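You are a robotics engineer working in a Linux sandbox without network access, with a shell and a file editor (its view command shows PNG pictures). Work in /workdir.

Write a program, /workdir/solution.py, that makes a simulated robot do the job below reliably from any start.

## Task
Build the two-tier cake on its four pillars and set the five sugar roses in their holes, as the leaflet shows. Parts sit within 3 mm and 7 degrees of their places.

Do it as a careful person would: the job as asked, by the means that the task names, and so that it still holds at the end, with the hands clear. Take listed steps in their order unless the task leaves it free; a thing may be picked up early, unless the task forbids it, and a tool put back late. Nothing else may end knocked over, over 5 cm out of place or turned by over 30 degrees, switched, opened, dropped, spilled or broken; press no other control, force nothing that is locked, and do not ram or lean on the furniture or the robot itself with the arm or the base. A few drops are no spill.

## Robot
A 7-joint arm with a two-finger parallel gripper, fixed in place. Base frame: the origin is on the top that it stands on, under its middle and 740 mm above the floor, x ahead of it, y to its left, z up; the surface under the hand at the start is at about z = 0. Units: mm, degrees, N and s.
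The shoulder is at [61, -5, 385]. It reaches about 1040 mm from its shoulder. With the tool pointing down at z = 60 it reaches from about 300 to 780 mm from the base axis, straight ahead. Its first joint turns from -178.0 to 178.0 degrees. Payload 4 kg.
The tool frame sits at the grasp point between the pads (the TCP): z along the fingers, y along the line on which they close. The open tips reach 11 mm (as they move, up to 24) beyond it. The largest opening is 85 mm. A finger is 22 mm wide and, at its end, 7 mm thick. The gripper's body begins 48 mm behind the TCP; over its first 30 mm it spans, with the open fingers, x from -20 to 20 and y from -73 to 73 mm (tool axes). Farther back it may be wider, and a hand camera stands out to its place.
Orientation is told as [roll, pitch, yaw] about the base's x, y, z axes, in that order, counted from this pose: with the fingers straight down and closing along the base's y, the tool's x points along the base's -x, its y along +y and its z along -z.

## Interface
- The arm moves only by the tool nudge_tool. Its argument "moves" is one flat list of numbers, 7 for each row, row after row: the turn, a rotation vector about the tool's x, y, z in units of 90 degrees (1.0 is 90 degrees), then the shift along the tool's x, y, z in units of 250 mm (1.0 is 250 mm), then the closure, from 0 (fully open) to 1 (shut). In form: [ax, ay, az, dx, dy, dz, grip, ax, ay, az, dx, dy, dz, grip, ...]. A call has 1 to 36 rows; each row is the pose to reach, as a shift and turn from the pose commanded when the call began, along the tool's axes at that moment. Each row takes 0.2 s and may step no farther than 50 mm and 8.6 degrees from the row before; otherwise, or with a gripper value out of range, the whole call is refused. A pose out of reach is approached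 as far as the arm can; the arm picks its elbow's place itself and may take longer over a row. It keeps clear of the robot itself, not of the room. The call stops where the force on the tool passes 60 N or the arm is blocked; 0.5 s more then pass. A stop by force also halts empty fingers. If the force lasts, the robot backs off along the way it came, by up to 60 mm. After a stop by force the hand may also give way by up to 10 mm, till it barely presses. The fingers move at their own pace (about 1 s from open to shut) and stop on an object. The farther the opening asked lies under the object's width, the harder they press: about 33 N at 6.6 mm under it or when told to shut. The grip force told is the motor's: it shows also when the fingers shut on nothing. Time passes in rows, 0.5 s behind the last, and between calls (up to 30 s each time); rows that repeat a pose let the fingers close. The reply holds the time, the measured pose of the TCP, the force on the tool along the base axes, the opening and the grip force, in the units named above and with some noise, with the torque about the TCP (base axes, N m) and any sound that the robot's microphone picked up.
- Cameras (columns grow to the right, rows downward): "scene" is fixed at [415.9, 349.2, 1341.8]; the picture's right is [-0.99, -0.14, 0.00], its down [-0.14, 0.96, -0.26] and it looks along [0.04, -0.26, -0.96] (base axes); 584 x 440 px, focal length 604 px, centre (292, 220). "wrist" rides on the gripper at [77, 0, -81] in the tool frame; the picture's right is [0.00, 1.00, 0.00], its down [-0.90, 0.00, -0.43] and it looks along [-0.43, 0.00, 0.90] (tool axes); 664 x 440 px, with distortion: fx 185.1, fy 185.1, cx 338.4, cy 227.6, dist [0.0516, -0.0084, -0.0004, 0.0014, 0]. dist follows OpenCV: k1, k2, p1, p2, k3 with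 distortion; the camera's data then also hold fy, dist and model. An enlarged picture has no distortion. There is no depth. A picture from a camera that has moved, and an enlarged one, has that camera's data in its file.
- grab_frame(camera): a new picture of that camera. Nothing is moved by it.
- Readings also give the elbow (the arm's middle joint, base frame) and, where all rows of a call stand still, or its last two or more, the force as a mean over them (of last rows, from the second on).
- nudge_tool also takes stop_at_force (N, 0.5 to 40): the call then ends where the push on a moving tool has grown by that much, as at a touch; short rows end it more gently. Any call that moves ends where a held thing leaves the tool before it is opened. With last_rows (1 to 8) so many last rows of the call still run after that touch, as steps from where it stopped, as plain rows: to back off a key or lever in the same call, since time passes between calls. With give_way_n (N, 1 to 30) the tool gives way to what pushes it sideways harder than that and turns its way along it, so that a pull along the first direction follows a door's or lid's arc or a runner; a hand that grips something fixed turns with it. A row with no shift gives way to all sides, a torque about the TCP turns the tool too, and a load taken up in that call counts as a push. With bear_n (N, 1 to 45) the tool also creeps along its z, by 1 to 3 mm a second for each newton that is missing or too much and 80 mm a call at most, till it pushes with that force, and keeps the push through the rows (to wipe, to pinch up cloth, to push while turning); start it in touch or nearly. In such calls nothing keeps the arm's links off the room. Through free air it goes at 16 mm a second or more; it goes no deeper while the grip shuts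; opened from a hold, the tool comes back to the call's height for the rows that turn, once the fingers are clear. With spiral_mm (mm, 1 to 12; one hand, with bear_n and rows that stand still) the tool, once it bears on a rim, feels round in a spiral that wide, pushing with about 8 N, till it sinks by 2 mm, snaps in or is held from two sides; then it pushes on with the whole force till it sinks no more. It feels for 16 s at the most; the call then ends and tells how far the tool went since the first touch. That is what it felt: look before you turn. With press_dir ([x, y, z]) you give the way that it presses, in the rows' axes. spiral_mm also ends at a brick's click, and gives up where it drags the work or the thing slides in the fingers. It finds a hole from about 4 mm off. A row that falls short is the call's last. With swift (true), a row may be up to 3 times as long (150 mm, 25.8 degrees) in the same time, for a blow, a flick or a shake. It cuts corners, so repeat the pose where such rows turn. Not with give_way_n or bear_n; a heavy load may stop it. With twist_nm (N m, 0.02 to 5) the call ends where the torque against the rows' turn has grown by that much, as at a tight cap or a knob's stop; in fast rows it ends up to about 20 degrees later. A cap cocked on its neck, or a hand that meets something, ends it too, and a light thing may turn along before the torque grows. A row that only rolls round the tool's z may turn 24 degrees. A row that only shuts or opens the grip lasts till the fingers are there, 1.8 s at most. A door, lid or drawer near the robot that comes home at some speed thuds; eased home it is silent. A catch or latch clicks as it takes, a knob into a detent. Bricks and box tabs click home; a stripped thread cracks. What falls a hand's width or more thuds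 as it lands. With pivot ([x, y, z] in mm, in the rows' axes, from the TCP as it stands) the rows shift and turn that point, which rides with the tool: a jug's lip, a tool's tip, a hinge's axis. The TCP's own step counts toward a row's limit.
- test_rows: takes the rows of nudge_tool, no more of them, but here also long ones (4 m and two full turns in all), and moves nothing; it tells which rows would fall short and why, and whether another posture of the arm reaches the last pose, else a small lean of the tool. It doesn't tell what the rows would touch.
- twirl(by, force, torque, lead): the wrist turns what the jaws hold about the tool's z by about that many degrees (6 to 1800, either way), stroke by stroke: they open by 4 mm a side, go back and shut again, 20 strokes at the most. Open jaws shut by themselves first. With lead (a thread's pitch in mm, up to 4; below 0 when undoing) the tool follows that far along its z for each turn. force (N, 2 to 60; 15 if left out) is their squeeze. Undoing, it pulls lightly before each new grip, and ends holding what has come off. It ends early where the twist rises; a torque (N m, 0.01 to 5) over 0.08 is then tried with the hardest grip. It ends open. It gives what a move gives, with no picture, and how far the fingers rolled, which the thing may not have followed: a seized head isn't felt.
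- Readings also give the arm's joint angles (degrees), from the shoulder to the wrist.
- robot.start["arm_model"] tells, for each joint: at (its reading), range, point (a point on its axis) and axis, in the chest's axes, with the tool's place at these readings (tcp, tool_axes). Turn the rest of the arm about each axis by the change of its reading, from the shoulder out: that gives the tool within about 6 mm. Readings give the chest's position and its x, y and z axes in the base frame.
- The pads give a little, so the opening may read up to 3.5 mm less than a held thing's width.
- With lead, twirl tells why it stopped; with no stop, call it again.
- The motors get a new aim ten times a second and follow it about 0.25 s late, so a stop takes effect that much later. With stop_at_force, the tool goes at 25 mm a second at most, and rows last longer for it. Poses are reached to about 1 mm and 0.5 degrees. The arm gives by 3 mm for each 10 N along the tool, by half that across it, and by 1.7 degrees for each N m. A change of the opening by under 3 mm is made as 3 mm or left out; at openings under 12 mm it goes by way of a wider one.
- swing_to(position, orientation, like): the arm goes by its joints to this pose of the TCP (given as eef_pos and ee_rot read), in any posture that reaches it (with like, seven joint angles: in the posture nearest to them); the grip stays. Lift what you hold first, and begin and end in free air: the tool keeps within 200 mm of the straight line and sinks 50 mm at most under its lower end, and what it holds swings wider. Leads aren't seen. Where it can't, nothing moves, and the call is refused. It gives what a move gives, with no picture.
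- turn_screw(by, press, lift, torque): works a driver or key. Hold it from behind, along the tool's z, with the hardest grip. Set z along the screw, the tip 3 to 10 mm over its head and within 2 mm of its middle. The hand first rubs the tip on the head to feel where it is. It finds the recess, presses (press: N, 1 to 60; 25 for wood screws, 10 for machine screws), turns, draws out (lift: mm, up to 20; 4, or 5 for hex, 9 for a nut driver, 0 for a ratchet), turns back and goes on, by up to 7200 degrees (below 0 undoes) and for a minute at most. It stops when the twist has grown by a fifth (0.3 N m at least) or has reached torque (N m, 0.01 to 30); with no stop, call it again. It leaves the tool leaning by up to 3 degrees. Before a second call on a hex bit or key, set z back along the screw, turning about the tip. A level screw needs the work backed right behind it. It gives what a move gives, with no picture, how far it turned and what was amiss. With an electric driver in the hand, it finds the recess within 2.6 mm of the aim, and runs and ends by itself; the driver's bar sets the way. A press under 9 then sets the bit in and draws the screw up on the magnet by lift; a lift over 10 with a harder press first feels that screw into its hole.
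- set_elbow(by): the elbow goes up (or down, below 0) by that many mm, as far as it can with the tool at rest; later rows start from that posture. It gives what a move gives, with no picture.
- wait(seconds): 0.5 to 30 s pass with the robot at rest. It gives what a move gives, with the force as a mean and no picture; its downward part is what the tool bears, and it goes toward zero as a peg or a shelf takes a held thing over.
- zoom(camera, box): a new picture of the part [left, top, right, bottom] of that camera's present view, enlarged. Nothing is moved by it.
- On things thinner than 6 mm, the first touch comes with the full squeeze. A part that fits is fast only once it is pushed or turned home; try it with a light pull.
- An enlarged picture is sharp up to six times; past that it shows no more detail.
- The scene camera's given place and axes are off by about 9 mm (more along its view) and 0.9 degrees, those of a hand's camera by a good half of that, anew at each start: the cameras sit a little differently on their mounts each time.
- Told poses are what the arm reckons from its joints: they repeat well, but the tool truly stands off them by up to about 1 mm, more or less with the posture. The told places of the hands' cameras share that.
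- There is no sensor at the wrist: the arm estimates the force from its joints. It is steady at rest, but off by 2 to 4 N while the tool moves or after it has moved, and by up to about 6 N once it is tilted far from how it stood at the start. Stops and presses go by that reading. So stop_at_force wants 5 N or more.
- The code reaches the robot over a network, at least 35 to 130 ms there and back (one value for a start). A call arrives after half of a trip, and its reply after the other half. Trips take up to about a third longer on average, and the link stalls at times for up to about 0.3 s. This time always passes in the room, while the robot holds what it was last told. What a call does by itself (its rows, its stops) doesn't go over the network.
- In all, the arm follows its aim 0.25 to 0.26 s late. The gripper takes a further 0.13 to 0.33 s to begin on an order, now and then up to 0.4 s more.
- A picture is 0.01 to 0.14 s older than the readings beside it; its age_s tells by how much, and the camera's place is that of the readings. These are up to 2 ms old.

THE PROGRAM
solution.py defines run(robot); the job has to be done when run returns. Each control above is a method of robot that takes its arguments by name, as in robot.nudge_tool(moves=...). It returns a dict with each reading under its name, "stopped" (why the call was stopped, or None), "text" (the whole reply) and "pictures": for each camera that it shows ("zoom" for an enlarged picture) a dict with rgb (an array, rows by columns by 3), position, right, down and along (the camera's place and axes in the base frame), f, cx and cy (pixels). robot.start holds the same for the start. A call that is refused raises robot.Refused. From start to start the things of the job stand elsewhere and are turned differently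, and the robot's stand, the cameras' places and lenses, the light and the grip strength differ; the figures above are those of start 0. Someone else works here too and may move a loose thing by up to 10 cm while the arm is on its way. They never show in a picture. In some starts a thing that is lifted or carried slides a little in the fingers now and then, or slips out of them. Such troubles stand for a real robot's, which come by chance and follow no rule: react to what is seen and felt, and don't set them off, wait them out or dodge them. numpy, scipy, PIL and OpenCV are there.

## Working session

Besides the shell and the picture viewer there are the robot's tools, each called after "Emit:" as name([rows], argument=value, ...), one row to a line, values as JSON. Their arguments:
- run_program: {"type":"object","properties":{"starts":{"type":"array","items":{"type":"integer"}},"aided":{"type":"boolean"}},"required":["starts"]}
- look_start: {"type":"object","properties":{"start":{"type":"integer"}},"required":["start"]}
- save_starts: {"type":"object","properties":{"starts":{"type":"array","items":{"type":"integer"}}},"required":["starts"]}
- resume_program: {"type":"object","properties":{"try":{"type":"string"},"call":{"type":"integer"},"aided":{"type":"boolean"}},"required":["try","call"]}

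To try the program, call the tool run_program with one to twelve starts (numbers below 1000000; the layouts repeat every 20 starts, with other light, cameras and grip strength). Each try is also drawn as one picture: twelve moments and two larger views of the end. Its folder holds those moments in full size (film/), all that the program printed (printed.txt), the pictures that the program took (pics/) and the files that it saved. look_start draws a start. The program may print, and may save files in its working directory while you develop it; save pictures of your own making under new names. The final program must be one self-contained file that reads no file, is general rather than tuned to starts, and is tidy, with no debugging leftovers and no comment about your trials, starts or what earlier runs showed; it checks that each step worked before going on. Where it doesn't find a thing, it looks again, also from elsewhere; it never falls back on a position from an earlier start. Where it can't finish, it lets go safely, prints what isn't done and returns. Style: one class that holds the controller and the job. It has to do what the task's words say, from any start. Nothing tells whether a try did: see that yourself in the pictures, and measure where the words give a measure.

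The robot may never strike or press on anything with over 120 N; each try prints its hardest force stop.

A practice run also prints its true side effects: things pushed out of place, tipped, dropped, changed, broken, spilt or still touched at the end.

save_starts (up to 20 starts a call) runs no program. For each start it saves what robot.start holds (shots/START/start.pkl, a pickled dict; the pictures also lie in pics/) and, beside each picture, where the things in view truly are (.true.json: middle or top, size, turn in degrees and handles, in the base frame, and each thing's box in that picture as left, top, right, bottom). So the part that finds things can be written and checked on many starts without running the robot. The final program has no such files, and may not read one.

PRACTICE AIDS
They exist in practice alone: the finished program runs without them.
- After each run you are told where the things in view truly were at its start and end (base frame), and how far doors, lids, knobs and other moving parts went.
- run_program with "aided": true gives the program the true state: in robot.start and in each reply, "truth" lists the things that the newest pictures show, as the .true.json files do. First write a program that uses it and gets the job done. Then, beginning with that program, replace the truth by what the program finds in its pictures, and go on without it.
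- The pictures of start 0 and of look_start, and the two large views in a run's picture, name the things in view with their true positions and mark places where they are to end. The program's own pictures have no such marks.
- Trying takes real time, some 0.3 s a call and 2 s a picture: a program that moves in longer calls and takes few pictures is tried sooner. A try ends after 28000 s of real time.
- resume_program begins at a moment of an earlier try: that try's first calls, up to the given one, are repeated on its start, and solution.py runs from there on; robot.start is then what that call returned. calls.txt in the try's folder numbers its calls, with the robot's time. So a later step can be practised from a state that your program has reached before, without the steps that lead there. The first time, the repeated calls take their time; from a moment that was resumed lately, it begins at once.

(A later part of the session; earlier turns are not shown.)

View /workdir/tmp/a.png

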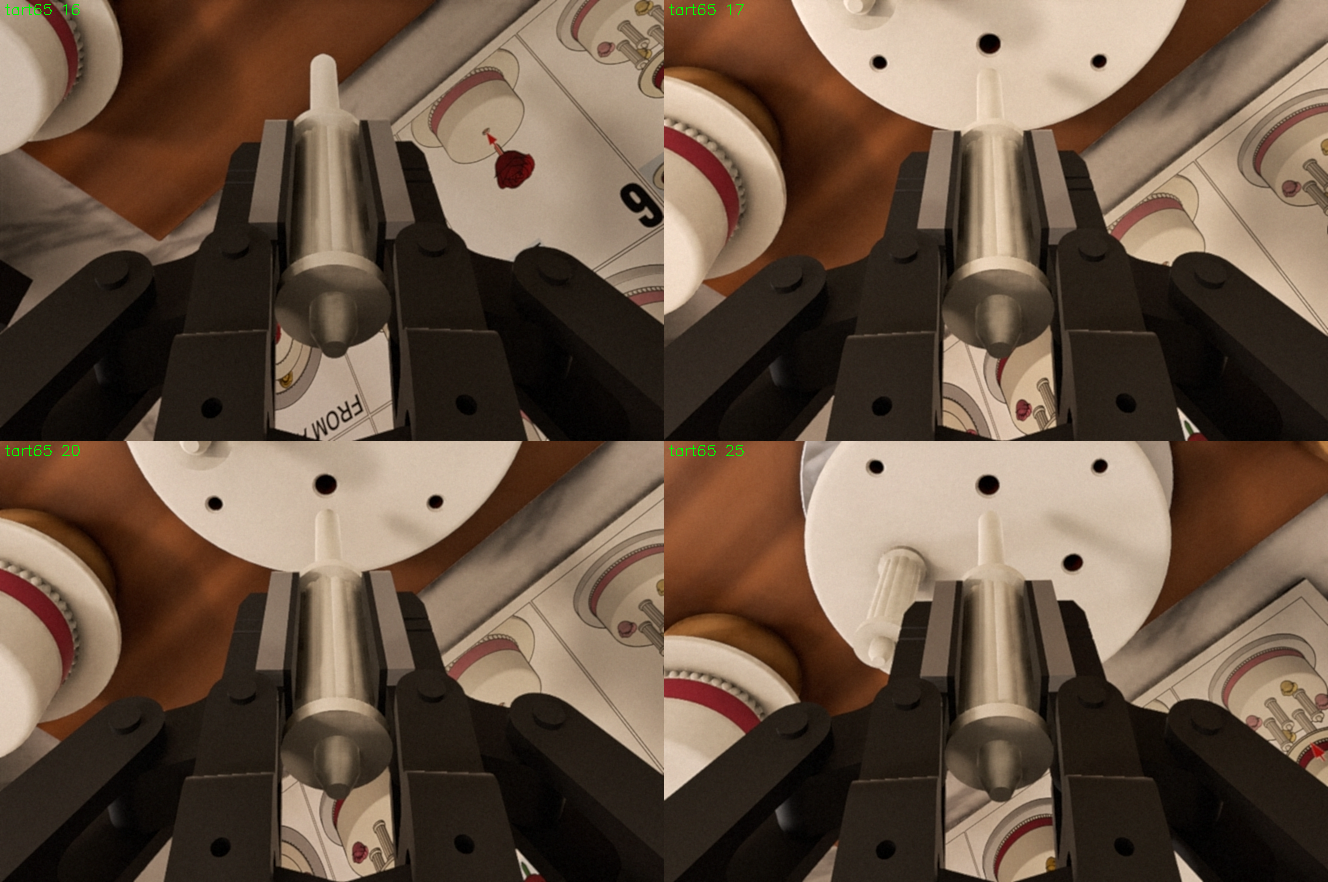

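```bash
cd /workdir; wc -l cake.py dev.py; cat cake.py | sed -n 1,420p
```

```text
  955 cake.py
   95 dev.py
 1050 total
"""Builds the two-tier cake: pillars, pink roses, yellow roses, small tier, red rose.

Everything is found in pictures. The wrist camera is calibrated on the large cake's
holes, and each part is looked at before it is gripped, in the fingers, and in its place.
Units are mm, degrees and N, in the robot's base frame unless told otherwise.
"""
from itertools import permutations, product
from types import SimpleNamespace

import cv2
import numpy as np
from scipy.optimize import least_squares
from scipy.spatial.transform import Rotation

UP = np.array([0.0, 0.0, 1.0])
TOOL_DOWN = np.diag([-1.0, 1.0, -1.0])
SHOULDER = np.array([61.0, -5.0, 385.0])
WRIST_BEHIND = 310          # from the TCP back to the wrist
WRIST_RANGE = (255, 728)    # usable distance from the shoulder to the wrist
WIDE_OPEN = 85.2
FINGER_REACH = 25           # from the TCP to the ends of the fingers, when they hold a part

BOARD_TOP, RISER_TOP, CAKE_TOP = 12.5, 44.5, 87.5
SEAT, PIN_TOP = 139.5, 147.5  # where the tier's feet stand on the pillars; the pins' ends
BOARD_SIZE = np.array([600, 330])
THROAT = 1.2                # a hole's dark throat lies this far under the icing
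PETAL_STEP = 0.25
HOLES = [(45 * k, 36 if k % 2 else 62) for k in range(8)]   # bearing, radius

# Turned shapes, as (height, radius) from the lowest point up.
CAKE_SHAPE = [(0, 98), (10, 98), (10.01, 78.6), (17.5, 78.6), (30.8, 78.6), (71, 78.6), (75, 76)]
TIER_SHAPE = [(9.8, 62.2), (13.5, 62.2), (13.51, 42), (19.8, 42.3), (33.6, 42.3), (57.5, 42),
              (60, 39), (60.01, 3)]
PILLAR_SHAPE = [(0, 2.3), (3.5, 3.9), (50, 3.9), (50.01, 10), (53, 10), (53.01, 8), (99, 8),
                (99.01, 10), (102, 10), (102.01, 3.8), (106.5, 3.8), (110, 2)]

# Along a part from its tip: length, depth (what goes into the hole), hold (the TCP) and
# head (a rose's widest ring). rest is the tip's height in the holder, width is what the
# jaws read on the part, and lean is the hand's, which lets the camera see a rose's stem.
PILLAR = SimpleNamespace(name='pillar', length=110, depth=50, hold=80, rest=18.5,
                         width=17.2, lean=0)
PINK, YELLOW = (SimpleNamespace(name=name, length=38, depth=18, hold=43.5, head=32, rest=20.5,
                                width=26.4, lean=10) for name in ('pink rose', 'yellow rose'))
RED = SimpleNamespace(name='red rose', length=45, depth=18, hold=46.5, head=37, rest=20.5,
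                      width=35.6, lean=10)
TIER = SimpleNamespace(name='small tier', length=60, depth=8, hold=41.5, width=70.5, lean=22)


def unit(v):
    return v / np.linalg.norm(v, axis=-1, keepdims=True)


def way(bearing):
    """The level direction(s) of a bearing."""
    a = np.radians(bearing)
    return np.stack([np.cos(a), np.sin(a), 0 * a], -1)


def bearing_of(v):
    return np.degrees(np.arctan2(v[..., 1], v[..., 0]))


def tilt_of(axis):
    return np.degrees(np.arccos(min(1, axis[2])))


def wrap(angle, period=360):
    return (angle + period / 2) % period - period / 2


def at(point, z):
    return np.array([point[0], point[1], z], float)


def apart(a, b):
    """The distance of two points as seen from above."""
    return np.hypot(a[0] - b[0], a[1] - b[1])


def turn(rotvec):
    return Rotation.from_rotvec(rotvec, degrees=True).as_matrix()


def rotvec_of(matrix):
    return Rotation.from_matrix(matrix).as_rotvec(degrees=True)


def hand(bearing, lean=0):
    """Tool axes with the camera toward a bearing and the wrist leaning the same way."""
    return Rotation.from_euler('yz', [-lean, bearing + 180], degrees=True).as_matrix() @ TOOL_DOWN


def grid(centre, half, step, axes=np.eye(3)[:2]):
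    ticks = np.arange(-half, half + step, step)
    return centre + ticks[None, :, None] * axes[0] + ticks[:, None, None] * axes[1]


def hole_places(centre, yaw):
    return np.array([centre + radius * way(yaw + bearing) for bearing, radius in HOLES])


def project(view, points):
    c = (points - view.eye) @ view.axes.T
    n = c[..., :2] / np.maximum(c[..., 2:], 1)
    r2 = np.minimum((n * n).sum(-1, keepdims=True), 4.5)
    return n * (1 + view.dist[0] * r2 + view.dist[1] * r2 * r2) * view.f + view.centre


def sample(view, image, points):
    """The image's values where a 2-D array of points shows; NaN outside the picture."""
    pixels = (project(view, points) - 0.5).astype(np.float32)
    return cv2.remap(image, pixels, None, cv2.INTER_LINEAR, borderValue=(np.nan,) * 3)


def blurred(view, point, mm):
    """The picture's log colours, blurred by so many mm at that point's distance."""
    sigma = mm * view.f / max(50, (point - view.eye) @ view.axes[2])
    return cv2.GaussianBlur(view.logs, (0, 0), max(0.4, sigma))


def colours(view, points, mm):
    """Log red, green and blue on a grid of points."""
    middle = points[len(points) // 2, len(points) // 2]
    return np.moveaxis(np.nan_to_num(sample(view, blurred(view, middle, mm), points)), -1, 0)


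def hide(view, shape, foot):
    """Blanks an upright turned shape out of a picture."""
    rims = np.concatenate([foot + h * UP + r * way(np.arange(0, 360, 10)) for h, r in shape])
    if ((rims - view.eye) @ view.axes[2]).min() > 10:
        hull = cv2.convexHull(project(view, rims).astype(np.int32))
        cv2.fillConvexPoly(view.logs, hull, (np.nan,) * 3)


def tidy(mask, size):
    kernel = np.ones((size, size), np.uint8)
    closed = cv2.morphologyEx(mask.astype(np.uint8), cv2.MORPH_CLOSE, kernel)
    return cv2.morphologyEx(closed, cv2.MORPH_OPEN, kernel)


def blobs(mask, points):
    """The patches of a mask over a grid of points, with their measures in mm."""
    step = np.linalg.norm(points[0, 1] - points[0, 0])
    count, labels, stats, _ = cv2.connectedComponentsWithStats(mask.astype(np.uint8))
    for k in range(1, count):
        x, y, w, h, area = stats[k]
        if area > 8:
            rows, columns = np.nonzero(labels[y:y + h, x:x + w] == k)
            cells = (rows + y, columns + x)
            short, long = 4 * step * np.sqrt(np.abs(np.linalg.eigvalsh(np.cov(cells))))
            yield SimpleNamespace(cells=cells, centre=points[cells].mean(0), short=short,
                                  long=long, size=2 * step * np.sqrt(area / np.pi))


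def outline(shape, foot, axis, eye):
    """The edges of a turned shape that an eye sees: points, and normals across the edge."""
    heights, radii = np.array(shape, float).T
    aside = eye - foot - ((eye - foot) @ axis) * axis + 1e-6
    u = unit(aside)
    v = np.cross(axis, u)
    points, normals = [], []
    for h, r in shape:
        phi = np.linspace(0, 2 * np.pi, int(np.clip(4 * r, 8, 72)), endpoint=False)[:, None]
        radial = np.cos(phi) * u + np.sin(phi) * v
        points.append(foot + h * axis + r * radial)
        normals.append(np.cross(points[-1] - eye, np.cross(axis, radial)))
    h = np.arange(heights[0] + 1, heights[-1], 3)
    r = np.interp(h, heights, radii)
    h, r = (a[r < np.linalg.norm(aside), None] for a in (h, r))
    for side in (-1, 1):
        phi = side * np.arccos(r / np.linalg.norm(aside))
        normals.append(np.cos(phi) * u + np.sin(phi) * v)
        points.append(foot + h * axis + r * normals[-1])
    points, normals = np.concatenate(points), unit(np.concatenate(normals))
    sight = (points - foot)[:, None] + unit(eye - points)[:, None] * np.arange(1, 130, 0.7)[:, None]
    along = sight @ axis
    across = np.linalg.norm(sight - along[..., None] * axis, axis=-1)
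    seen = ~(across < np.interp(along, heights, radii, left=0, right=0) - 0.15).any(1)
    return points[seen], normals[seen]


def edge_strength(view, image, points, offsets):
    """How sharply the image changes across each point, from 0 to 1."""
    change = sample(view, image, points + offsets) - sample(view, image, points - offsets)
    change = np.linalg.norm(np.nan_to_num(change), axis=-1)
    return change / (change + 0.3)


def fit(view, shape, foot, axis, shifts, turns=(), hub=0, scales=(2, 1, 0.5), weight=None,
        squash=np.eye(3)):
    """Moves a turned shape until its edges lie on the picture's (cross-entropy search).

    shifts and turns are its freedoms, as vectors as long as the doubt about each; it turns
    about the point that lies hub up its axis. Gives foot, axis and a score from 0 to 1.
    """
    random = np.random.default_rng(0)
    shifts, turns = np.reshape(shifts, (-1, 3)), np.reshape(turns, (-1, 3))
    count = len(shifts) + len(turns)
    mean, spread = np.zeros(count), np.eye(count)

    def posed(x):
        return foot + hub * axis + x[..., :len(shifts)] @ shifts, turn(x[..., len(shifts):] @ turns)

    for stage, scale in enumerate(scales):
        middle, spin = posed(mean)
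        points, normals = outline(shape, middle - hub * spin @ axis, spin @ axis, view.eye)
        image = blurred(view, middle, 0.6 * scale)
        # Edges that are out of sight count neither for a pose nor against it.
        shown = np.isfinite(sample(view, image, points + np.reshape([-2, 2], (2, 1, 1)) * normals))
        weights = shown.all((0, 2)) * (weight(points) if weight else 1.0) + 1e-9
        points, normals = (points - middle) @ spin @ squash, normals @ spin
        for tries in (250 if stage else 80 * count * count, 250, 250, 250):
            x = random.multivariate_normal(mean, spread, tries)
            middle, spin = posed(x)
            spin = spin.transpose(0, 2, 1)
            strength = edge_strength(view, image, middle[:, None] + points @ spin,
                                     scale * normals @ spin)
            score = strength @ weights / weights.sum()
            best = np.argsort(0.001 * (x * x).sum(1) - score)[:25]
            mean, spread = x[best].mean(0), 1.5 * np.cov(x[best].T) + 1e-4 * np.eye(count)
        spread = 2 * spread + 0.003 * np.eye(count)
    middle, spin = posed(mean)
    return SimpleNamespace(tip=middle - hub * spin @ axis, axis=spin @ axis,
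                           score=score[best].mean())


def find_board(view, around):
    """The rectangle round the largest brown patch: middle, bearing and size."""
    points = grid(at(around, BOARD_TOP), 600, 4)
    red, green, blue = colours(view, points, 1)
    patch = max(blobs(tidy((red - green > 0.27) & (red - blue > 0.5), 3), points),
                key=lambda blob: blob.size, default=None)
    if patch is None or patch.size < 200:
        return None
    middle, size, bearing = cv2.minAreaRect(points[patch.cells][:, :2].astype(np.float32))
    return SimpleNamespace(middle=at(middle, BOARD_TOP), size=np.sort(size)[::-1],
                           bearing=bearing + 90 * (size[1] > size[0]))


def find_holes(view, around, half):
    """Round dark spots in white icing, placed at the height of around."""
    points = grid(around, half, 0.4)
    light = colours(view, points, 0.3)[1]
    icing = cv2.morphologyEx(light, cv2.MORPH_CLOSE, np.ones((31, 31), np.uint8))
    holes = []
    for blob in blobs(icing - light > 0.65, points):
        if 3 < blob.size < 11.5 and blob.long < min(1.5 * blob.short, 1.3 * blob.size):
            ring = blob.centre + (blob.size / 2 + 3) * way(np.arange(0, 360, 15))
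            red, green, blue = np.median(np.nan_to_num(sample(view, view.logs, ring[None])[0]), 0)
            if red - blue < 0.42 and green > 3.9:
                holes.append(blob.centre)
    return holes


def find_heads(view, around, half):
    """The heads of roses as (kind, place), placed at the height of around."""
    points = grid(around, half, 0.7)
    red, green, blue = colours(view, points, 0.8)
    tint = red + blue - 2 * green
    heads = []
    for mask in (tint > 0.65, (tint < -0.6) & (red - green > 0.12)):
        for blob in blobs(tidy(mask, 5), points):
            if 17 < blob.short < 1.18 * blob.size and blob.long < min(50, 1.7 * blob.short):
                r, g, b = (np.median(channel[blob.cells]) for channel in (red, green, blue))
                if g - b > r - g:
                    kind = YELLOW
                else:
                    redness = (np.median((red - blue)[blob.cells] / tint[blob.cells].clip(0.3))
                               - 0.82) / 0.1
                    kind = RED if redness + (blob.long - 34) / 5 > 0 else PINK
                heads.append((kind, blob.centre))
    return heads


def find_stem(view, head):
    """A point on the line of sight to the end of a rose's green stem."""
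    sight = unit(head - view.eye)
    across = unit(np.cross(sight, view.axes[1]))
    points = grid(head, 42, 0.25, [across, np.cross(sight, across)])
    red, green, blue = colours(view, points, 0.3)
    stem = max(blobs((green > red) & (2 * green - red - blue > 0.3), points),
               key=lambda blob: blob.size, default=None)
    if stem is None or stem.size < 1.5:
        return None
    spots = points[stem.cells]
    reach = (spots - head) @ unit(stem.centre - head)
    return spots[reach > reach.max() - 0.6].mean(0)


def petals(view, head, axis, jaw, half):
    """The fine pattern of a rose's petals, in the plane of its head."""
    points = grid(head, half, PETAL_STEP, [np.cross(jaw, axis), jaw])
    red = np.nan_to_num(sample(view, view.logs, points)[..., 0])
    return cv2.GaussianBlur(red, (0, 0), 1) - cv2.GaussianBlur(red, (0, 0), 5)


def follow_head(view, pattern, head, axis, jaw):
    """Where a pattern of petals has slid to between the pads: score, head and axis."""
    for step, count in ((2, 6), (0.5, 3)):
        found = []
        for rise, tilt in product(step * np.arange(-count, count + 1), repeat=2):
            middle, leaning = head + rise * axis, turn(2 * tilt * jaw) @ axis
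            scores = cv2.matchTemplate(petals(view, middle, leaning, jaw, 12 + 6 * step), pattern,
                                       cv2.TM_CCOEFF_NORMED)
            _, score, _, cell = cv2.minMaxLoc(scores)
            ahead, aside = (np.array(cell) - (len(scores) - 1) / 2) * PETAL_STEP
            found.append((score, middle + ahead * np.cross(jaw, leaning) + aside * jaw, leaning))
        score, head, axis = max(found, key=lambda pose: pose[0])
    return score, head, axis


def scan_pillars(view, around, half, axis=UP):
    """Where a white column along axis stands out from the wood, as (score, tip)."""
    logs = blurred(view, around, 1.2)
    white = 2 * logs[..., 2] - logs[..., 0]
    tips = grid(around, half, 2.5)
    side = unit(np.cross(axis, tips + 80 * axis - view.eye) + 1e-6)
    score = 0
    for h in (54, 66, 78, 90, 100):
        on, left, right = (sample(view, white, tips + h * axis + k * side) for k in (0, -15, 15))
        contrast = np.nan_to_num(on - np.maximum(left, right)).clip(-1, 0.8)
        score = score + (contrast + 0.05 * np.nan_to_num(on)) / 5
    score = cv2.GaussianBlur(score, (0, 0), 1.5)
    peaks = (score == cv2.dilate(score, np.ones((13, 13), np.uint8))) & (score > 0.68)
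    return sorted(zip(score[peaks], tips[peaks]), key=lambda peak: -peak[0])


def match_holes(marks, trust):
    """The middle and yaw at which the large cake's holes fall on most of these marks."""
    model = hole_places(0, 0) @ [1, 1j, 0]
    marks = np.reshape(marks, (-1, 3)) @ [1, 1j, 0]
    best, gaps = 2.4, None
    for (p, q), a, b in product(permutations(marks, 2), model[:2], model):
        if a != b and abs(abs(q - p) - abs(b - a)) < 5:
            laid = p + (model - a) * np.exp(1j * np.angle((q - p) / (b - a)))
            gap = abs(laid[:, None] - marks)
            score = (1 - (gap.min(1) / 7) ** 2).clip(0).sum()
            if score > best:
                best, gaps = score, gap
    if gaps is None:
        return None
    hit = gaps.min(1) < 7
    chosen = gaps.argmin(1)[hit]
    model, marks, trust = model[hit], marks[chosen], np.array(trust)[chosen]
    a, p = np.average(model, weights=trust), np.average(marks, weights=trust)
    spin = np.exp(1j * np.angle(np.vdot(trust * (model - a), marks - p)))
    middle = p - a * spin
    return np.array([middle.real, middle.imag, CAKE_TOP]), np.degrees(np.angle(spin))


def fit_tier(view, foot):
    """The tier's pose near a place. On the pillars it may be tilted or ride high."""
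    slack = 3 if foot[2] > CAKE_TOP else 0.1
    return fit(view, TIER_SHAPE, foot, UP, np.diag([2, 2, 0.6 + slack]), slack * np.eye(3)[:2], 30)


def find_feet(view, tier):
    """The bearing of one of the tier's four feet, from a picture of its side."""
    bearings = bearing_of(view.eye - tier.tip) + np.arange(0, 90, 0.5)
    spokes = 36 * way(bearings[:, None] + [-90, 0])
    feet = tier.tip + spokes - (spokes @ tier.axis)[..., None] * UP
    across = unit(np.cross(UP, feet - view.eye))
    image = blurred(view, tier.tip, 0.4)
    score = sum(edge_strength(view, image, feet + side * across + h * UP, 0.6 * across).mean(1)
                for side in (-9, 9) for h in (1, 2, 3, 4, 5)) / 10
    return bearings[score.argmax()] if score.max() > 0.42 else None


class CakeBuilder:
    """Drives the arm and does the job."""

    def __init__(self, robot):
        self.robot = robot
        self.read(robot.start)
        self.aim = (self.tcp, self.axes)
        self.closure = 0.0
        self.home = self.aim
        self.mount_camera(np.zeros(6))
        self.board = None           # its bearing points along it, away from the robot
        self.cake = self.yaw = None  # the middle of the large cake's top; a pink rose's bearing
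        self.tier = None            # the point between the small tier's feet
        self.tallest = PIN_TOP
        self.spare = {}             # by name: where parts were last seen waiting
        self.held = None            # the part in the fingers, with tip and axis in tool axes

    # The arm

    def read(self, reply):
        self.tcp = np.array(reply['eef_pos'], float)
        self.axes = Rotation.from_euler('xyz', reply['ee_rot'], degrees=True).as_matrix() @ TOOL_DOWN
        self.width, self.squeeze = reply['width'], reply['grasp_force']
        self.stopped = reply['stopped']
        self.still = False

    def wait(self, seconds=0.5):
        self.read(self.robot.wait(seconds=seconds))
        self.still = True

    def nudge(self, tcp, axes, step, **options):
        """One straight move in rows of up to step mm. Tells whether it arrived."""
        shift = (tcp - self.aim[0]) @ self.aim[1]
        spin = rotvec_of(self.aim[1].T @ axes)
        rows = int(np.clip(np.ceil(max(np.linalg.norm(shift) / step, np.linalg.norm(spin) / 7)), 1, 36))
        moves = [float(value) for k in range(1, rows + 1)
                 for value in (*(spin * k / rows / 90), *(shift * k / rows / 250), self.closure)]
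        self.read(self.robot.nudge_tool(moves=moves, **options))
        if self.stopped or np.linalg.norm(self.tcp - tcp) > 3:
            self.aim = (self.tcp, self.axes)
            return False
        # Rows count from the commanded pose, so that is tracked, drawn gently to the readings.
        self.aim = (tcp + (self.tcp - tcp) / 4, turn(rotvec_of(self.axes @ axes.T) / 4) @ axes)
        return True

    def move(self, tcp, axes=None, step=30):
        """A move through free air, taken up again where it ends early without a collision."""
        axes = self.aim[1] if axes is None else axes
        for _ in range(3):
            if self.nudge(tcp, axes, step):
                return True
            if self.stopped and 'held thing' not in self.stopped:
```

```bash
cd /workdir; sed -n 420,955p cake.py
```

```text
            if self.stopped and 'held thing' not in self.stopped:
                break
        return False

    def lower(self, tcp, axes, step, fragile_at=None):
        """A move that ends at a touch. Gives the distance that was left.

        The force reading is rough, so a touch is believed when it comes twice at one depth,
        or at once at the TCP height fragile_at, where soft cake may be in the way.
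        """
        touches = []
        while len(touches) < 6 and not self.nudge(tcp, axes, step, stop_at_force=8):
            left = np.linalg.norm(tcp - self.tcp)
            if (left < 2.5 or any(abs(left - other) < 1.5 for other in touches)
                    or fragile_at is not None and abs(self.tcp[2] - fragile_at) < 4.5):
                break
            touches.append(left)
            self.move(self.tcp + 4 * unit(self.tcp - tcp), step=4)
        return np.linalg.norm(tcp - self.tcp)

    def jaws(self, width):
        self.closure = float(np.clip(1 - width / WIDE_OPEN, 0, 1))
        self.nudge(*self.aim, 1)

    def rise(self, height, step=15):
        self.move(self.reachable(self.aim[0] + height * UP, self.aim[1]), step=step)

    @staticmethod
    def reachable(tcp, axes):
        """That point, lowered if the arm can't reach so high there."""
        wrist = tcp - WRIST_BEHIND * axes[:, 2] - SHOULDER
        ceiling = np.sqrt(max(0, WRIST_RANGE[1] ** 2 - wrist[:2] @ wrist[:2]))
        return tcp - UP * np.clip(wrist[2] - ceiling, 0, max(0, tcp[2] - 200))

    def travel(self, tcp, axes, step=30):
        """Up, over everything on the board, and down."""
        hangs = max(25, -(self.axes @ self.held.tip)[2]) if self.held else 25
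        safe = self.tallest + 18 + hangs
        if self.tcp[2] < safe - 2:
            self.rise(safe - self.tcp[2], min(step, 20))
        above = self.reachable(at(tcp, max(safe, tcp[2])), axes)
        stations = [(above, axes), (self.reachable(tcp, axes), axes)]
        if np.linalg.norm(rotvec_of(self.axes.T @ axes)) > 120:
            halfway = (self.tcp + above) / 2
            stations.insert(0, (halfway, hand(bearing_of(halfway - SHOULDER))))
        for place, attitude in stations[:None if tcp[2] < above[2] - 0.1 else -1]:
            if not self.move(place, attitude, step) and np.linalg.norm(self.tcp - place) > 15:
                raise RuntimeError('the arm could not get to where it had to go')

    # The camera

    @staticmethod
    def view_of(picture, mount):
        u, _, v = np.linalg.svd([picture['right'], picture['down'], picture['along']])
        return SimpleNamespace(logs=np.log(picture['rgb'].astype(np.float32) + 4),
                               eye=picture['position'] + mount[:3] @ u @ v,
                               axes=turn(mount[3:]) @ u @ v, f=picture['f'],
                               centre=np.array([picture['cx'], picture['cy']]),
                               dist=picture.get('dist', (0, 0)))

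    def mount_camera(self, mount):
        """Notes the wrist camera's shift and turn from its told place; lens is it in tool axes."""
        self.mount = mount
        self.lens = self.view_of(self.robot.start['pictures']['wrist'], mount)
        self.lens.eye = (self.lens.eye - self.home[0]) @ self.home[1]
        self.lens.axes = self.lens.axes @ self.home[1]

    def look(self, targets=None, margin=0):
        """A wrist picture: all of it, or enlarged to so many mm round one or more points."""
        if not self.still:
            self.wait()
        if targets is None:
            return self.view_of(self.robot.grab_frame(camera='wrist')['pictures']['wrist'], self.mount)
        targets = (np.reshape(targets, (-1, 1, 3)) - self.tcp) @ self.axes
        pixels = project(self.lens, targets + margin * np.r_[self.lens.axes[:2], -self.lens.axes[:2]])
        size = np.array(self.lens.logs.shape[1::-1])
        low, high = (corner.clip(0, size) for corner in (pixels.min((0, 1)), pixels.max((0, 1))))
        half = size / 2 * max(1 / 6, *(high - low) / size)
        middle = np.clip((low + high) / 2, half, size - half)
        box = [float(edge) for edge in (*(middle - half), *(middle + half))]
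        return self.view_of(self.robot.zoom(camera='wrist', box=box)['pictures']['zoom'], self.mount)

    def look_down_on(self, target, height, axes, half, step=30):
        """Brings the camera so far over a target, as nearly straight above as it can see."""
        eye = target + height * unit(UP - 1.5 * axes[:, 2])
        self.travel(eye - axes @ self.lens.eye, axes, step)
        return self.look(target, half)

    # Finding things

    def on_board(self, point, margin=0):
        offset = way(self.board.bearing + np.array([0, 90])) @ (point - self.board.middle)
        return (abs(offset) < BOARD_SIZE / 2 + margin).all()

    def survey(self):
        """Finds the board and the large cake, and leaves the arm in a roomy posture."""
        self.move(at(self.tcp, 390))
        sightings = [find_board(self.view_of(picture, self.mount), 400 * way(0))
                     for picture in self.robot.start['pictures'].values()]
        guesses = [board.middle for board in sorted(filter(None, sightings),
                                                    key=lambda board: -board.size.prod())]
        for k, guess in enumerate(guesses + [450 * way(a) for a in (0, 40, -20)]):
            outward = bearing_of(guess - SHOULDER)
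            guess = SHOULDER + np.clip(apart(guess, SHOULDER), 330, 520) * way(outward)
            self.move(at(guess, 380))
            if k == 0:
                self.read(self.robot.swing_to(position=[float(v) for v in at(guess, 380)],
                                              orientation=[0, 0, float(wrap(outward + 180))],
                                              like=[float(outward), 20, 0, 90, 0, 70, 0]))
                self.aim = (at(guess, 380), hand(outward))
            self.move(at(guess, 340), hand(outward + 90))
            self.board = find_board(self.look(), guess)
            if self.board and (abs(self.board.size - BOARD_SIZE) < 50).all():
                self.board.bearing = outward + wrap(self.board.bearing - outward, 180)
                if self.spot_cake(self.look(self.board.middle, 200), self.board.middle, 200):
                    return
        raise RuntimeError('the board with the large cake was not found')

    def spot_cake(self, view, around, half):
        """Takes the large cake's place from its rose and pillar holes, or the roses in them."""
        holes = find_holes(view, at(around, CAKE_TOP - THROAT), half)
        heads = [place for _, place in
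                 find_heads(view, at(around, CAKE_TOP + PINK.head - PINK.depth), half)]
        match = match_holes(holes + heads, [1] * len(holes) + [0.1] * len(heads))
        if match:
            before = self.board.bearing if self.yaw is None else self.yaw
            self.cake, turned = match[0], wrap(match[1] - before, 90)
            if len(holes) > 4 or abs(turned) > 1.5:
                self.yaw = before + turned
        return bool(match)

    def watch_cake(self, axes, step=30):
        """Looks down on the large cake, from higher up if need be, and notes where it is."""
        for around, height, half in ((self.cake, 250, 110), (self.cake, 330, 200),
                                     (self.board.middle, 350, 280)):
            view = self.look_down_on(at(around, CAKE_TOP), height, axes, half, step)
            if self.spot_cake(view, around, half):
                if apart(self.cake, around) > 15:
                    view = self.look_down_on(self.cake, 250, axes, 110, step)
                    self.spot_cake(view, self.cake, 110)
                return view
        raise RuntimeError('the large cake was not found again')

    def calibrate(self):
        """Finds how the wrist camera really sits, from four views of the cake's holes."""
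        for _ in range(3):
            outward = bearing_of(self.cake - SHOULDER)
            sights = []
            for bearing, lean, z in ((80, 0, 175), (0, 0, 250), (0, 22, 190), (-80, 0, 175)):
                self.travel(at(self.cake, z), hand(outward + bearing, lean))
                view = self.look(self.cake, 95)
                if self.spot_cake(view, self.cake, 100):
                    for hole in find_holes(view, self.cake - THROAT * UP, 75):
                        gaps = np.linalg.norm(hole_places(self.cake, self.yaw) - hole, axis=1)
                        if gaps.min() < 5:
                            sights.append((gaps.argmin(), view.eye, view.axes,
                                           unit(view.axes @ (hole - view.eye))))
            if len(sights) >= 22:
                index, eyes, axes, rays = map(np.array, zip(*sights))

                def misses(x):
                    holes = np.einsum('nij,nj->ni', axes, hole_places(x[6:9], x[9])[index] - eyes)
                    return np.r_[np.cross((holes - x[:3]) @ turn(x[3:6]).T, rays).ravel(), x[:6] / 50]

                solution = least_squares(misses, np.r_[np.zeros(6), self.cake, self.yaw])
                if solution.fun.std() < 0.2:
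                    self.mount_camera(solution.x[:6])
                    self.cake = at(solution.x[6:8], CAKE_TOP)
                    return
            self.watch_cake(hand(outward))
        raise RuntimeError('the camera could not be calibrated')

    def overviews(self):
        """Pictures of the whole board, from one place after another."""
        along, across = way(self.board.bearing), way(self.board.bearing + 90)
        for ahead, aside in ((60, 60), (150, -30), (-80, 60), (150, 110), (0, -40)):
            target = self.board.middle + ahead * along + aside * across
            self.look_down_on(target, 390, hand(self.board.bearing + 90), 0)
            yield self.look(target - 40 * across, 260)

    def standing(self, kind, view, around, half):
        """The tips of the parts of a kind that wait in their holder."""
        if kind is PILLAR:
            hide(view, [(0, 102), (10, 102), (78, 84)], at(self.cake, BOARD_TOP))
            tips = [fit(view, PILLAR_SHAPE, tip, UP, 4 * np.eye(3)[:2], scales=(2, 1),
                        weight=lambda points: 1.0 * (points[:, 2] > 50))
                    for _, tip in scan_pillars(view, at(around, kind.rest), half)
                    if self.on_board(tip)]
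            tips = [found.tip for found in tips if found.score > 0.47]
        else:
            tips = [at(place, kind.rest) for other, place in
                    find_heads(view, at(around, kind.rest + kind.head), half) if other is kind]
        return [tip for tip in tips if self.on_board(tip) and apart(tip, self.cake) > 112]

    def next_part(self, kind):
        """The tip of a waiting part; the one nearest the open side of the board comes first."""
        if not self.spare.get(kind.name):
            for view in self.overviews():
                self.spare = {other.name: self.standing(other, view, self.board.middle, 320)
                              for other in (PINK, YELLOW, RED, PILLAR)
                              if other is not PILLAR or kind is PILLAR}
                if self.spare[kind.name]:
                    break
            else:
                raise RuntimeError(f'no {kind.name} was found')
        self.spare[kind.name].sort(key=lambda tip: tip @ way(self.board.bearing + 90))
        return self.spare[kind.name].pop()

    # A part in the fingers

    def holding(self):
        if self.held.kind is TIER:
            return self.squeeze > 1.5
        return self.squeeze > 5 and abs(self.width - self.held.kind.width) < 6

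    def note_held(self, kind, tip, axis):
        self.held = SimpleNamespace(kind=kind, tip=(tip - self.tcp) @ self.axes, axis=axis @ self.axes)

    def held_now(self):
        """The held part's tip and axis in the base frame."""
        return self.tcp + self.axes @ self.held.tip, self.axes @ self.held.axis

    def upright(self, bearing):
        """Tool axes toward a bearing that hold the part upright."""
        axes = hand(bearing)
        return Rotation.align_vectors([UP], [axes @ self.held.axis])[0].as_matrix() @ axes

    def pose_for(self, tip, bearing):
        axes = self.upright(bearing)
        return tip - axes @ self.held.tip, axes

    def look_at_held(self, *also):
        kind, (tip, axis) = self.held.kind, self.held_now()
        if kind is TIER:
            return self.look(tip + 30 * axis, 80)
        return self.look([tip, tip + kind.length * axis, *also], 16)

    def measure_held(self, view, doubt):
        """Finds how the part sits between the pads. Gives how far its tip was off."""
        kind, (tip, axis) = self.held.kind, self.held_now()
        jaw = self.axes[:, 1]
        ahead = np.cross(jaw, axis)
        shifts, turns = [doubt * ahead, doubt * axis, 0.7 * jaw], [doubt * jaw, 0.3 * ahead]
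        if kind is PILLAR:
            def weight(points):
                local = (points - self.tcp) @ self.axes
                beside_pads = (abs(local[:, 1]) > 7) & (local[:, 2] > -15)
                return ~beside_pads * (1 + 3 * np.exp(-np.linalg.norm(points - tip, axis=1) / 12))
            found = fit(view, PILLAR_SHAPE, tip, axis, shifts, turns, kind.hold, (0.8, 0.5, 0.3), weight)
        elif kind is TIER:
            squash = np.eye(3) - (1 - self.width / 84.5) * np.outer(jaw, jaw)
            found = fit(view, TIER_SHAPE, tip, axis, shifts, turns, kind.hold, (1.5, 0.8, 0.5),
                        squash=squash)
        else:
            score, head, leaning = follow_head(view, self.pattern, tip + kind.head * axis, axis, jaw)
            found = SimpleNamespace(tip=head - kind.head * leaning, axis=leaning, score=score)
            stem = find_stem(view, head)
            if stem is not None:
                ray = stem - view.eye
                found.tip = view.eye + ray * ((found.tip - view.eye) @ leaning) / (ray @ leaning)
        if found.score < 0.4:
            return np.inf
        self.note_held(kind, found.tip, found.axis)
        return np.linalg.norm(np.cross(found.tip - tip, axis))

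    def gripped(self):
        kind, (tip, axis) = self.held.kind, self.held_now()
        if kind is not PILLAR:
            self.pattern = petals(self.look_at_held(), tip + kind.head * axis, axis, self.axes[:, 1], 10)

    def release(self):
        """Opens gently and draws the hand away."""
        if self.held.kind is TIER:
            self.jaws(77)
            self.jaws(WIDE_OPEN)
            self.rise(50, 4)
        else:
            self.jaws(self.held.kind.width + 14)
            self.rise(70)
        self.held = None

    def put_back(self):
        """Sets what is held down where it came from."""
        if self.held and self.holding():
            tip, bearing = self.origin
            if apart(self.held_now()[0], tip) > 10:
                self.travel(*self.pose_for(tip + 45 * UP, bearing), 12)
            self.lower(*self.pose_for(tip + UP, bearing), 4)
        if self.held:
            self.release()

    # Pillars and roses

    def fetch(self, kind):
        """Takes a part out of its holder. Tells whether it is in the fingers."""
        tip = self.next_part(kind)
        axes = hand(self.board.bearing + 90, kind.lean)
        self.closure = 1 - (kind.width + 20) / WIDE_OPEN
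        for _ in range(3):
            self.travel(tip + (kind.length + 34) * UP, axes)
            view = self.look(tip + 0.6 * kind.length * UP, 60)
            expected = tip
            tip = min(self.standing(kind, view, tip, 45), key=lambda other: apart(other, expected),
                      default=None)
            if tip is None:
                break
            if apart(tip, expected) < 6:
                grip = tip + kind.hold * UP
                self.move(at(grip, self.aim[0][2]), axes)
                if self.lower(grip, axes, 8) < 4:
                    self.jaws(0)
                    self.note_held(kind, tip, UP)
                    self.origin = (tip, self.board.bearing + 90)
                    self.gripped()
                    self.rise(40, 10)
                    if self.holding():
                        return True
                    self.release()
                break
        self.spare = {}
        return False

    def insert(self, watch, bearing):
        """Sets the held part in a hole. watch(axes) looks the target over and gives its mouth."""
        kind = self.held.kind
        for attempt in range(6):
            mouth = watch(self.upright(bearing))
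            if not self.holding():
                break
            if self.measure_held(self.look_at_held(), 2.5) > 2.5:
                self.measure_held(self.look_at_held(), 2.5)
            self.travel(*self.pose_for(mouth + 28 * UP, bearing))
            view = self.look_at_held(mouth)
            hole = min(find_holes(view, mouth - THROAT * UP, 15), key=lambda h: apart(h, mouth),
                       default=None)
            if hole is None or not self.holding():
                continue
            mouth = hole + THROAT * UP
            hide(view, [(0, 5.5)], mouth)
            measured = self.held
            if self.measure_held(view, 1.5) > 1.5 and kind is PILLAR:
                if attempt % 2 == 0:
                    continue
                self.held = measured
            touch, axes = self.pose_for(mouth, bearing)
            self.move(touch + 12 * UP, axes, 10)
            home = touch - (kind.depth - 1) * UP
            if self.lower(at(home, max(home[2], mouth[2] + FINGER_REACH)), axes, 4, touch[2]) < 3:
                self.release()
                return self.seated(kind, mouth)
            self.rise(touch[2] + 25 - self.tcp[2], 8)
        if self.holding():
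            raise RuntimeError(f'the {kind.name} would not go into its hole')
        self.release()
        return False

    def seated(self, kind, mouth):
        """Whether a part is seen standing in a hole."""
        tip = mouth - kind.depth * UP
        view = self.look(tip + 0.75 * kind.length * UP, 60)
        if kind is PILLAR:
            return not any(apart(hole, mouth) < 5 for hole in find_holes(view, mouth, 10))
        return any(apart(place, mouth) < 6 for _, place in find_heads(view, tip + kind.head * UP, 45))

    def fill(self, kind, watch, bearing):
        for _ in range(5):
            if self.fetch(kind) and self.insert(watch, bearing):
                return
        raise RuntimeError(f'the {kind.name} could not be set in its hole')

    def fill_cake_hole(self, kind, index):
        def watch(axes):
            self.watch_cake(axes)
            return hole_places(self.cake, self.yaw)[index]

        # The jaws close along the circle of holes, with the camera off the leaflet's side.
        self.fill(kind, watch, self.yaw + 90 - (90 - HOLES[index][0]) % 180)

    # The small tier

    def spot_tier(self, view, around, half, heights):
        """The small tier, by the hole in its top, standing at one of these heights."""
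        found = [fit_tier(view, at(hole, z)) for z in heights
                 for hole in find_holes(view, at(around, z + TIER.length - THROAT), half)
                 if self.on_board(hole) and (z > CAKE_TOP) == (apart(hole, self.cake) < 100)]
        best = max(found, key=lambda tier: tier.score, default=None)
        return best if best and best.score > 0.38 else None

    def sight_feet(self, foot):
        """The bearing of one of the tier's feet, seen from the open side of the board."""
        self.closure = 1.0
        for side in (60, 45):
            bearing = self.board.bearing + side + apart(foot, SHOULDER) / 13
            beside = foot + 135 * way(bearing)
            self.travel(beside + 155 * UP, hand(bearing, 30))
            self.move(beside + 60 * UP, hand(bearing, 62))
            view = self.look(foot + 20 * UP, 45)
            self.move(beside + 155 * UP, hand(bearing, 30))
            tier = fit_tier(view, foot)
            feet = find_feet(view, tier) if tier.score > 0.36 else None
            if feet is not None:
                return feet
        return None

    def find_tier(self):
        """The tier's place, wherever it stands, and the bearing of one of its feet."""
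        for view in self.overviews():
            tier = self.spot_tier(view, self.board.middle, 330, (RISER_TOP, BOARD_TOP, SEAT))
            feet = self.sight_feet(tier.tip) if tier else None
            if feet is not None:
                return tier.tip, feet
        raise RuntimeError('the small tier was not found standing')

    def squeeze_tier(self):
        """Closes on the soft cake, which yields slowly, until the jaws have come to rest."""
        self.jaws(TIER.width)
        widths = [self.width]
        while len(widths) < 12 and (len(widths) < 4 or np.ptp(widths[-4:]) > 0.5):
            self.wait(1)
            widths.append(self.width)

    def grip_tier(self, foot, feet):
        """Lifts the tier by its sides, the jaws in line with two feet. Tells whether it came."""
        outward = bearing_of(foot - SHOULDER)
        bearing = outward + wrap(feet - outward, 90)
        for lean in range(TIER.lean, 36, 3):   # enough to keep the wrist off the shoulder
            axes = hand(bearing, lean)
            wrist = foot + TIER.hold * UP - WRIST_BEHIND * axes[:, 2]
            if np.linalg.norm(wrist - SHOULDER) > WRIST_RANGE[0]:
                break
        self.closure = 0.0
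        self.travel(foot + 92 * UP, axes)
        tier = self.spot_tier(self.look(foot + 35 * UP, 75), foot, 15, [foot[2]])
        if tier is None or apart(tier.tip, foot) > 8:
            return False
        foot = at(tier.tip, tier.tip[2] if foot[2] > CAKE_TOP else foot[2])
        grip = foot + TIER.hold * tier.axis
        self.move(grip + 38 * UP, axes, 10)
        if self.lower(grip, axes, 4) > 3:
            self.rise(50, 4)
            return False
        self.squeeze_tier()
        self.note_held(TIER, foot, tier.axis)
        self.origin = (foot, bearing)
        self.rise(12, 2)
        if (self.measure_held(self.look_at_held(), 3) < 6 and self.holding()
                and self.held_now()[0][2] > foot[2] + 7):
            self.tallest = PIN_TOP
            return True
        self.put_back()
        return False

    def cake_under(self, foot):
        """Measures the large cake past the tier's edge. Tells whether it is still there."""
        view = self.look(at(self.cake + 45 * way(bearing_of(self.axes[:, 0])), 60), 90)
        hide(view, [(8, 66), (62, 48)], foot)
        found = fit(view, CAKE_SHAPE, at(self.cake, BOARD_TOP), UP, 2 * np.eye(3)[:2])
        if found.score < 0.35 or apart(found.tip, self.cake) > 8:
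            return False
        self.cake = at(found.tip, CAKE_TOP)
        return True

    def seat_tier(self):
        """Carries the tier to the pillars and sets its feet on their pins. Tells whether it could."""
        bearing = self.origin[1] + wrap(self.yaw + 45 - self.origin[1], 90)
        self.travel(*self.pose_for(at(self.cake, PIN_TOP + 18), bearing), 12)
        for _ in range(3):
            if not self.holding() or self.measure_held(self.look_at_held(), 3) < 1.5:
                break
        if not (self.holding() and self.cake_under(self.held_now()[0])):
            self.put_back()
            if self.origin[0][2] < CAKE_TOP:
                self.watch_cake(hand(self.board.bearing + 45))
            return False
        self.move(*self.pose_for(at(self.cake, PIN_TOP + 8), bearing), 4)
        # Borne down on the pins' cones, it can't slip aside while the jaws open.
        self.move(*self.pose_for(at(self.cake, PIN_TOP - 6), bearing), 3)
        self.release()
        self.tallest = PIN_TOP + TIER.length
        return True

    def tier_seated(self):
        """Whether the tier is level, in the middle, and has its feet over the pillars."""
        seat = at(self.cake, SEAT)
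        tier = self.spot_tier(self.look(seat + 35 * UP, 85), seat, 30, [SEAT])
        if tier is None or not self.cake_under(tier.tip):
            return False
        self.tier = at(tier.tip, SEAT)
        if np.linalg.norm(tier.tip - at(self.cake, SEAT)) > 3.5 or tilt_of(tier.axis) > 2.5:
            return False
        feet = self.sight_feet(tier.tip)
        return feet is None or abs(wrap(feet - self.yaw - 45, 90)) < 6

    def set_tier(self):
        for _ in range(6):
            if self.grip_tier(*self.find_tier()) and self.seat_tier() and self.tier_seated():
                return
        raise RuntimeError('the small tier could not be seated')

    def crown(self):
        def watch(axes):
            for height, half in ((170, 80), (230, 170)):
                view = self.look_down_on(self.tier + TIER.length * UP, height, axes, half)
                holes = find_holes(view, self.tier + (TIER.length - THROAT) * UP, half)
                if holes:
                    self.tier = at(min(holes, key=lambda hole: apart(hole, self.tier)), self.tier[2])
                    return self.tier + TIER.length * UP
            raise RuntimeError('the hole in the small tier was not found')

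        self.fill(RED, watch, self.board.bearing + 45)
        self.tallest = 230

    # The job

    def run(self):
        steps = [('finding the cake', self.survey), ('calibrating the camera', self.calibrate)]
        for kind, holes in ((PILLAR, (3, 5, 1, 7)), (PINK, (4, 0)), (YELLOW, (2, 6))):
            steps += [(f'{kind.name} {n}', lambda kind=kind, hole=hole: self.fill_cake_hole(kind, hole))
                      for n, hole in enumerate(holes, 1)]
        steps += [(TIER.name, self.set_tier), (RED.name, self.crown)]
        try:
            while steps:
                steps[0][1]()
                steps.pop(0)
            print('The cake is built.')
        except (RuntimeError, self.robot.Refused) as trouble:
            print(f'Stopped: {trouble}. Not done: {", ".join(name for name, _ in steps)}.')
            try:
                self.put_back()
            except (RuntimeError, self.robot.Refused) as trouble:
                print(f'The part could not be put back: {trouble}.')
        self.rise(max(0, 330 - self.tcp[2]))


def run(robot):
    CakeBuilder(robot).run()
```

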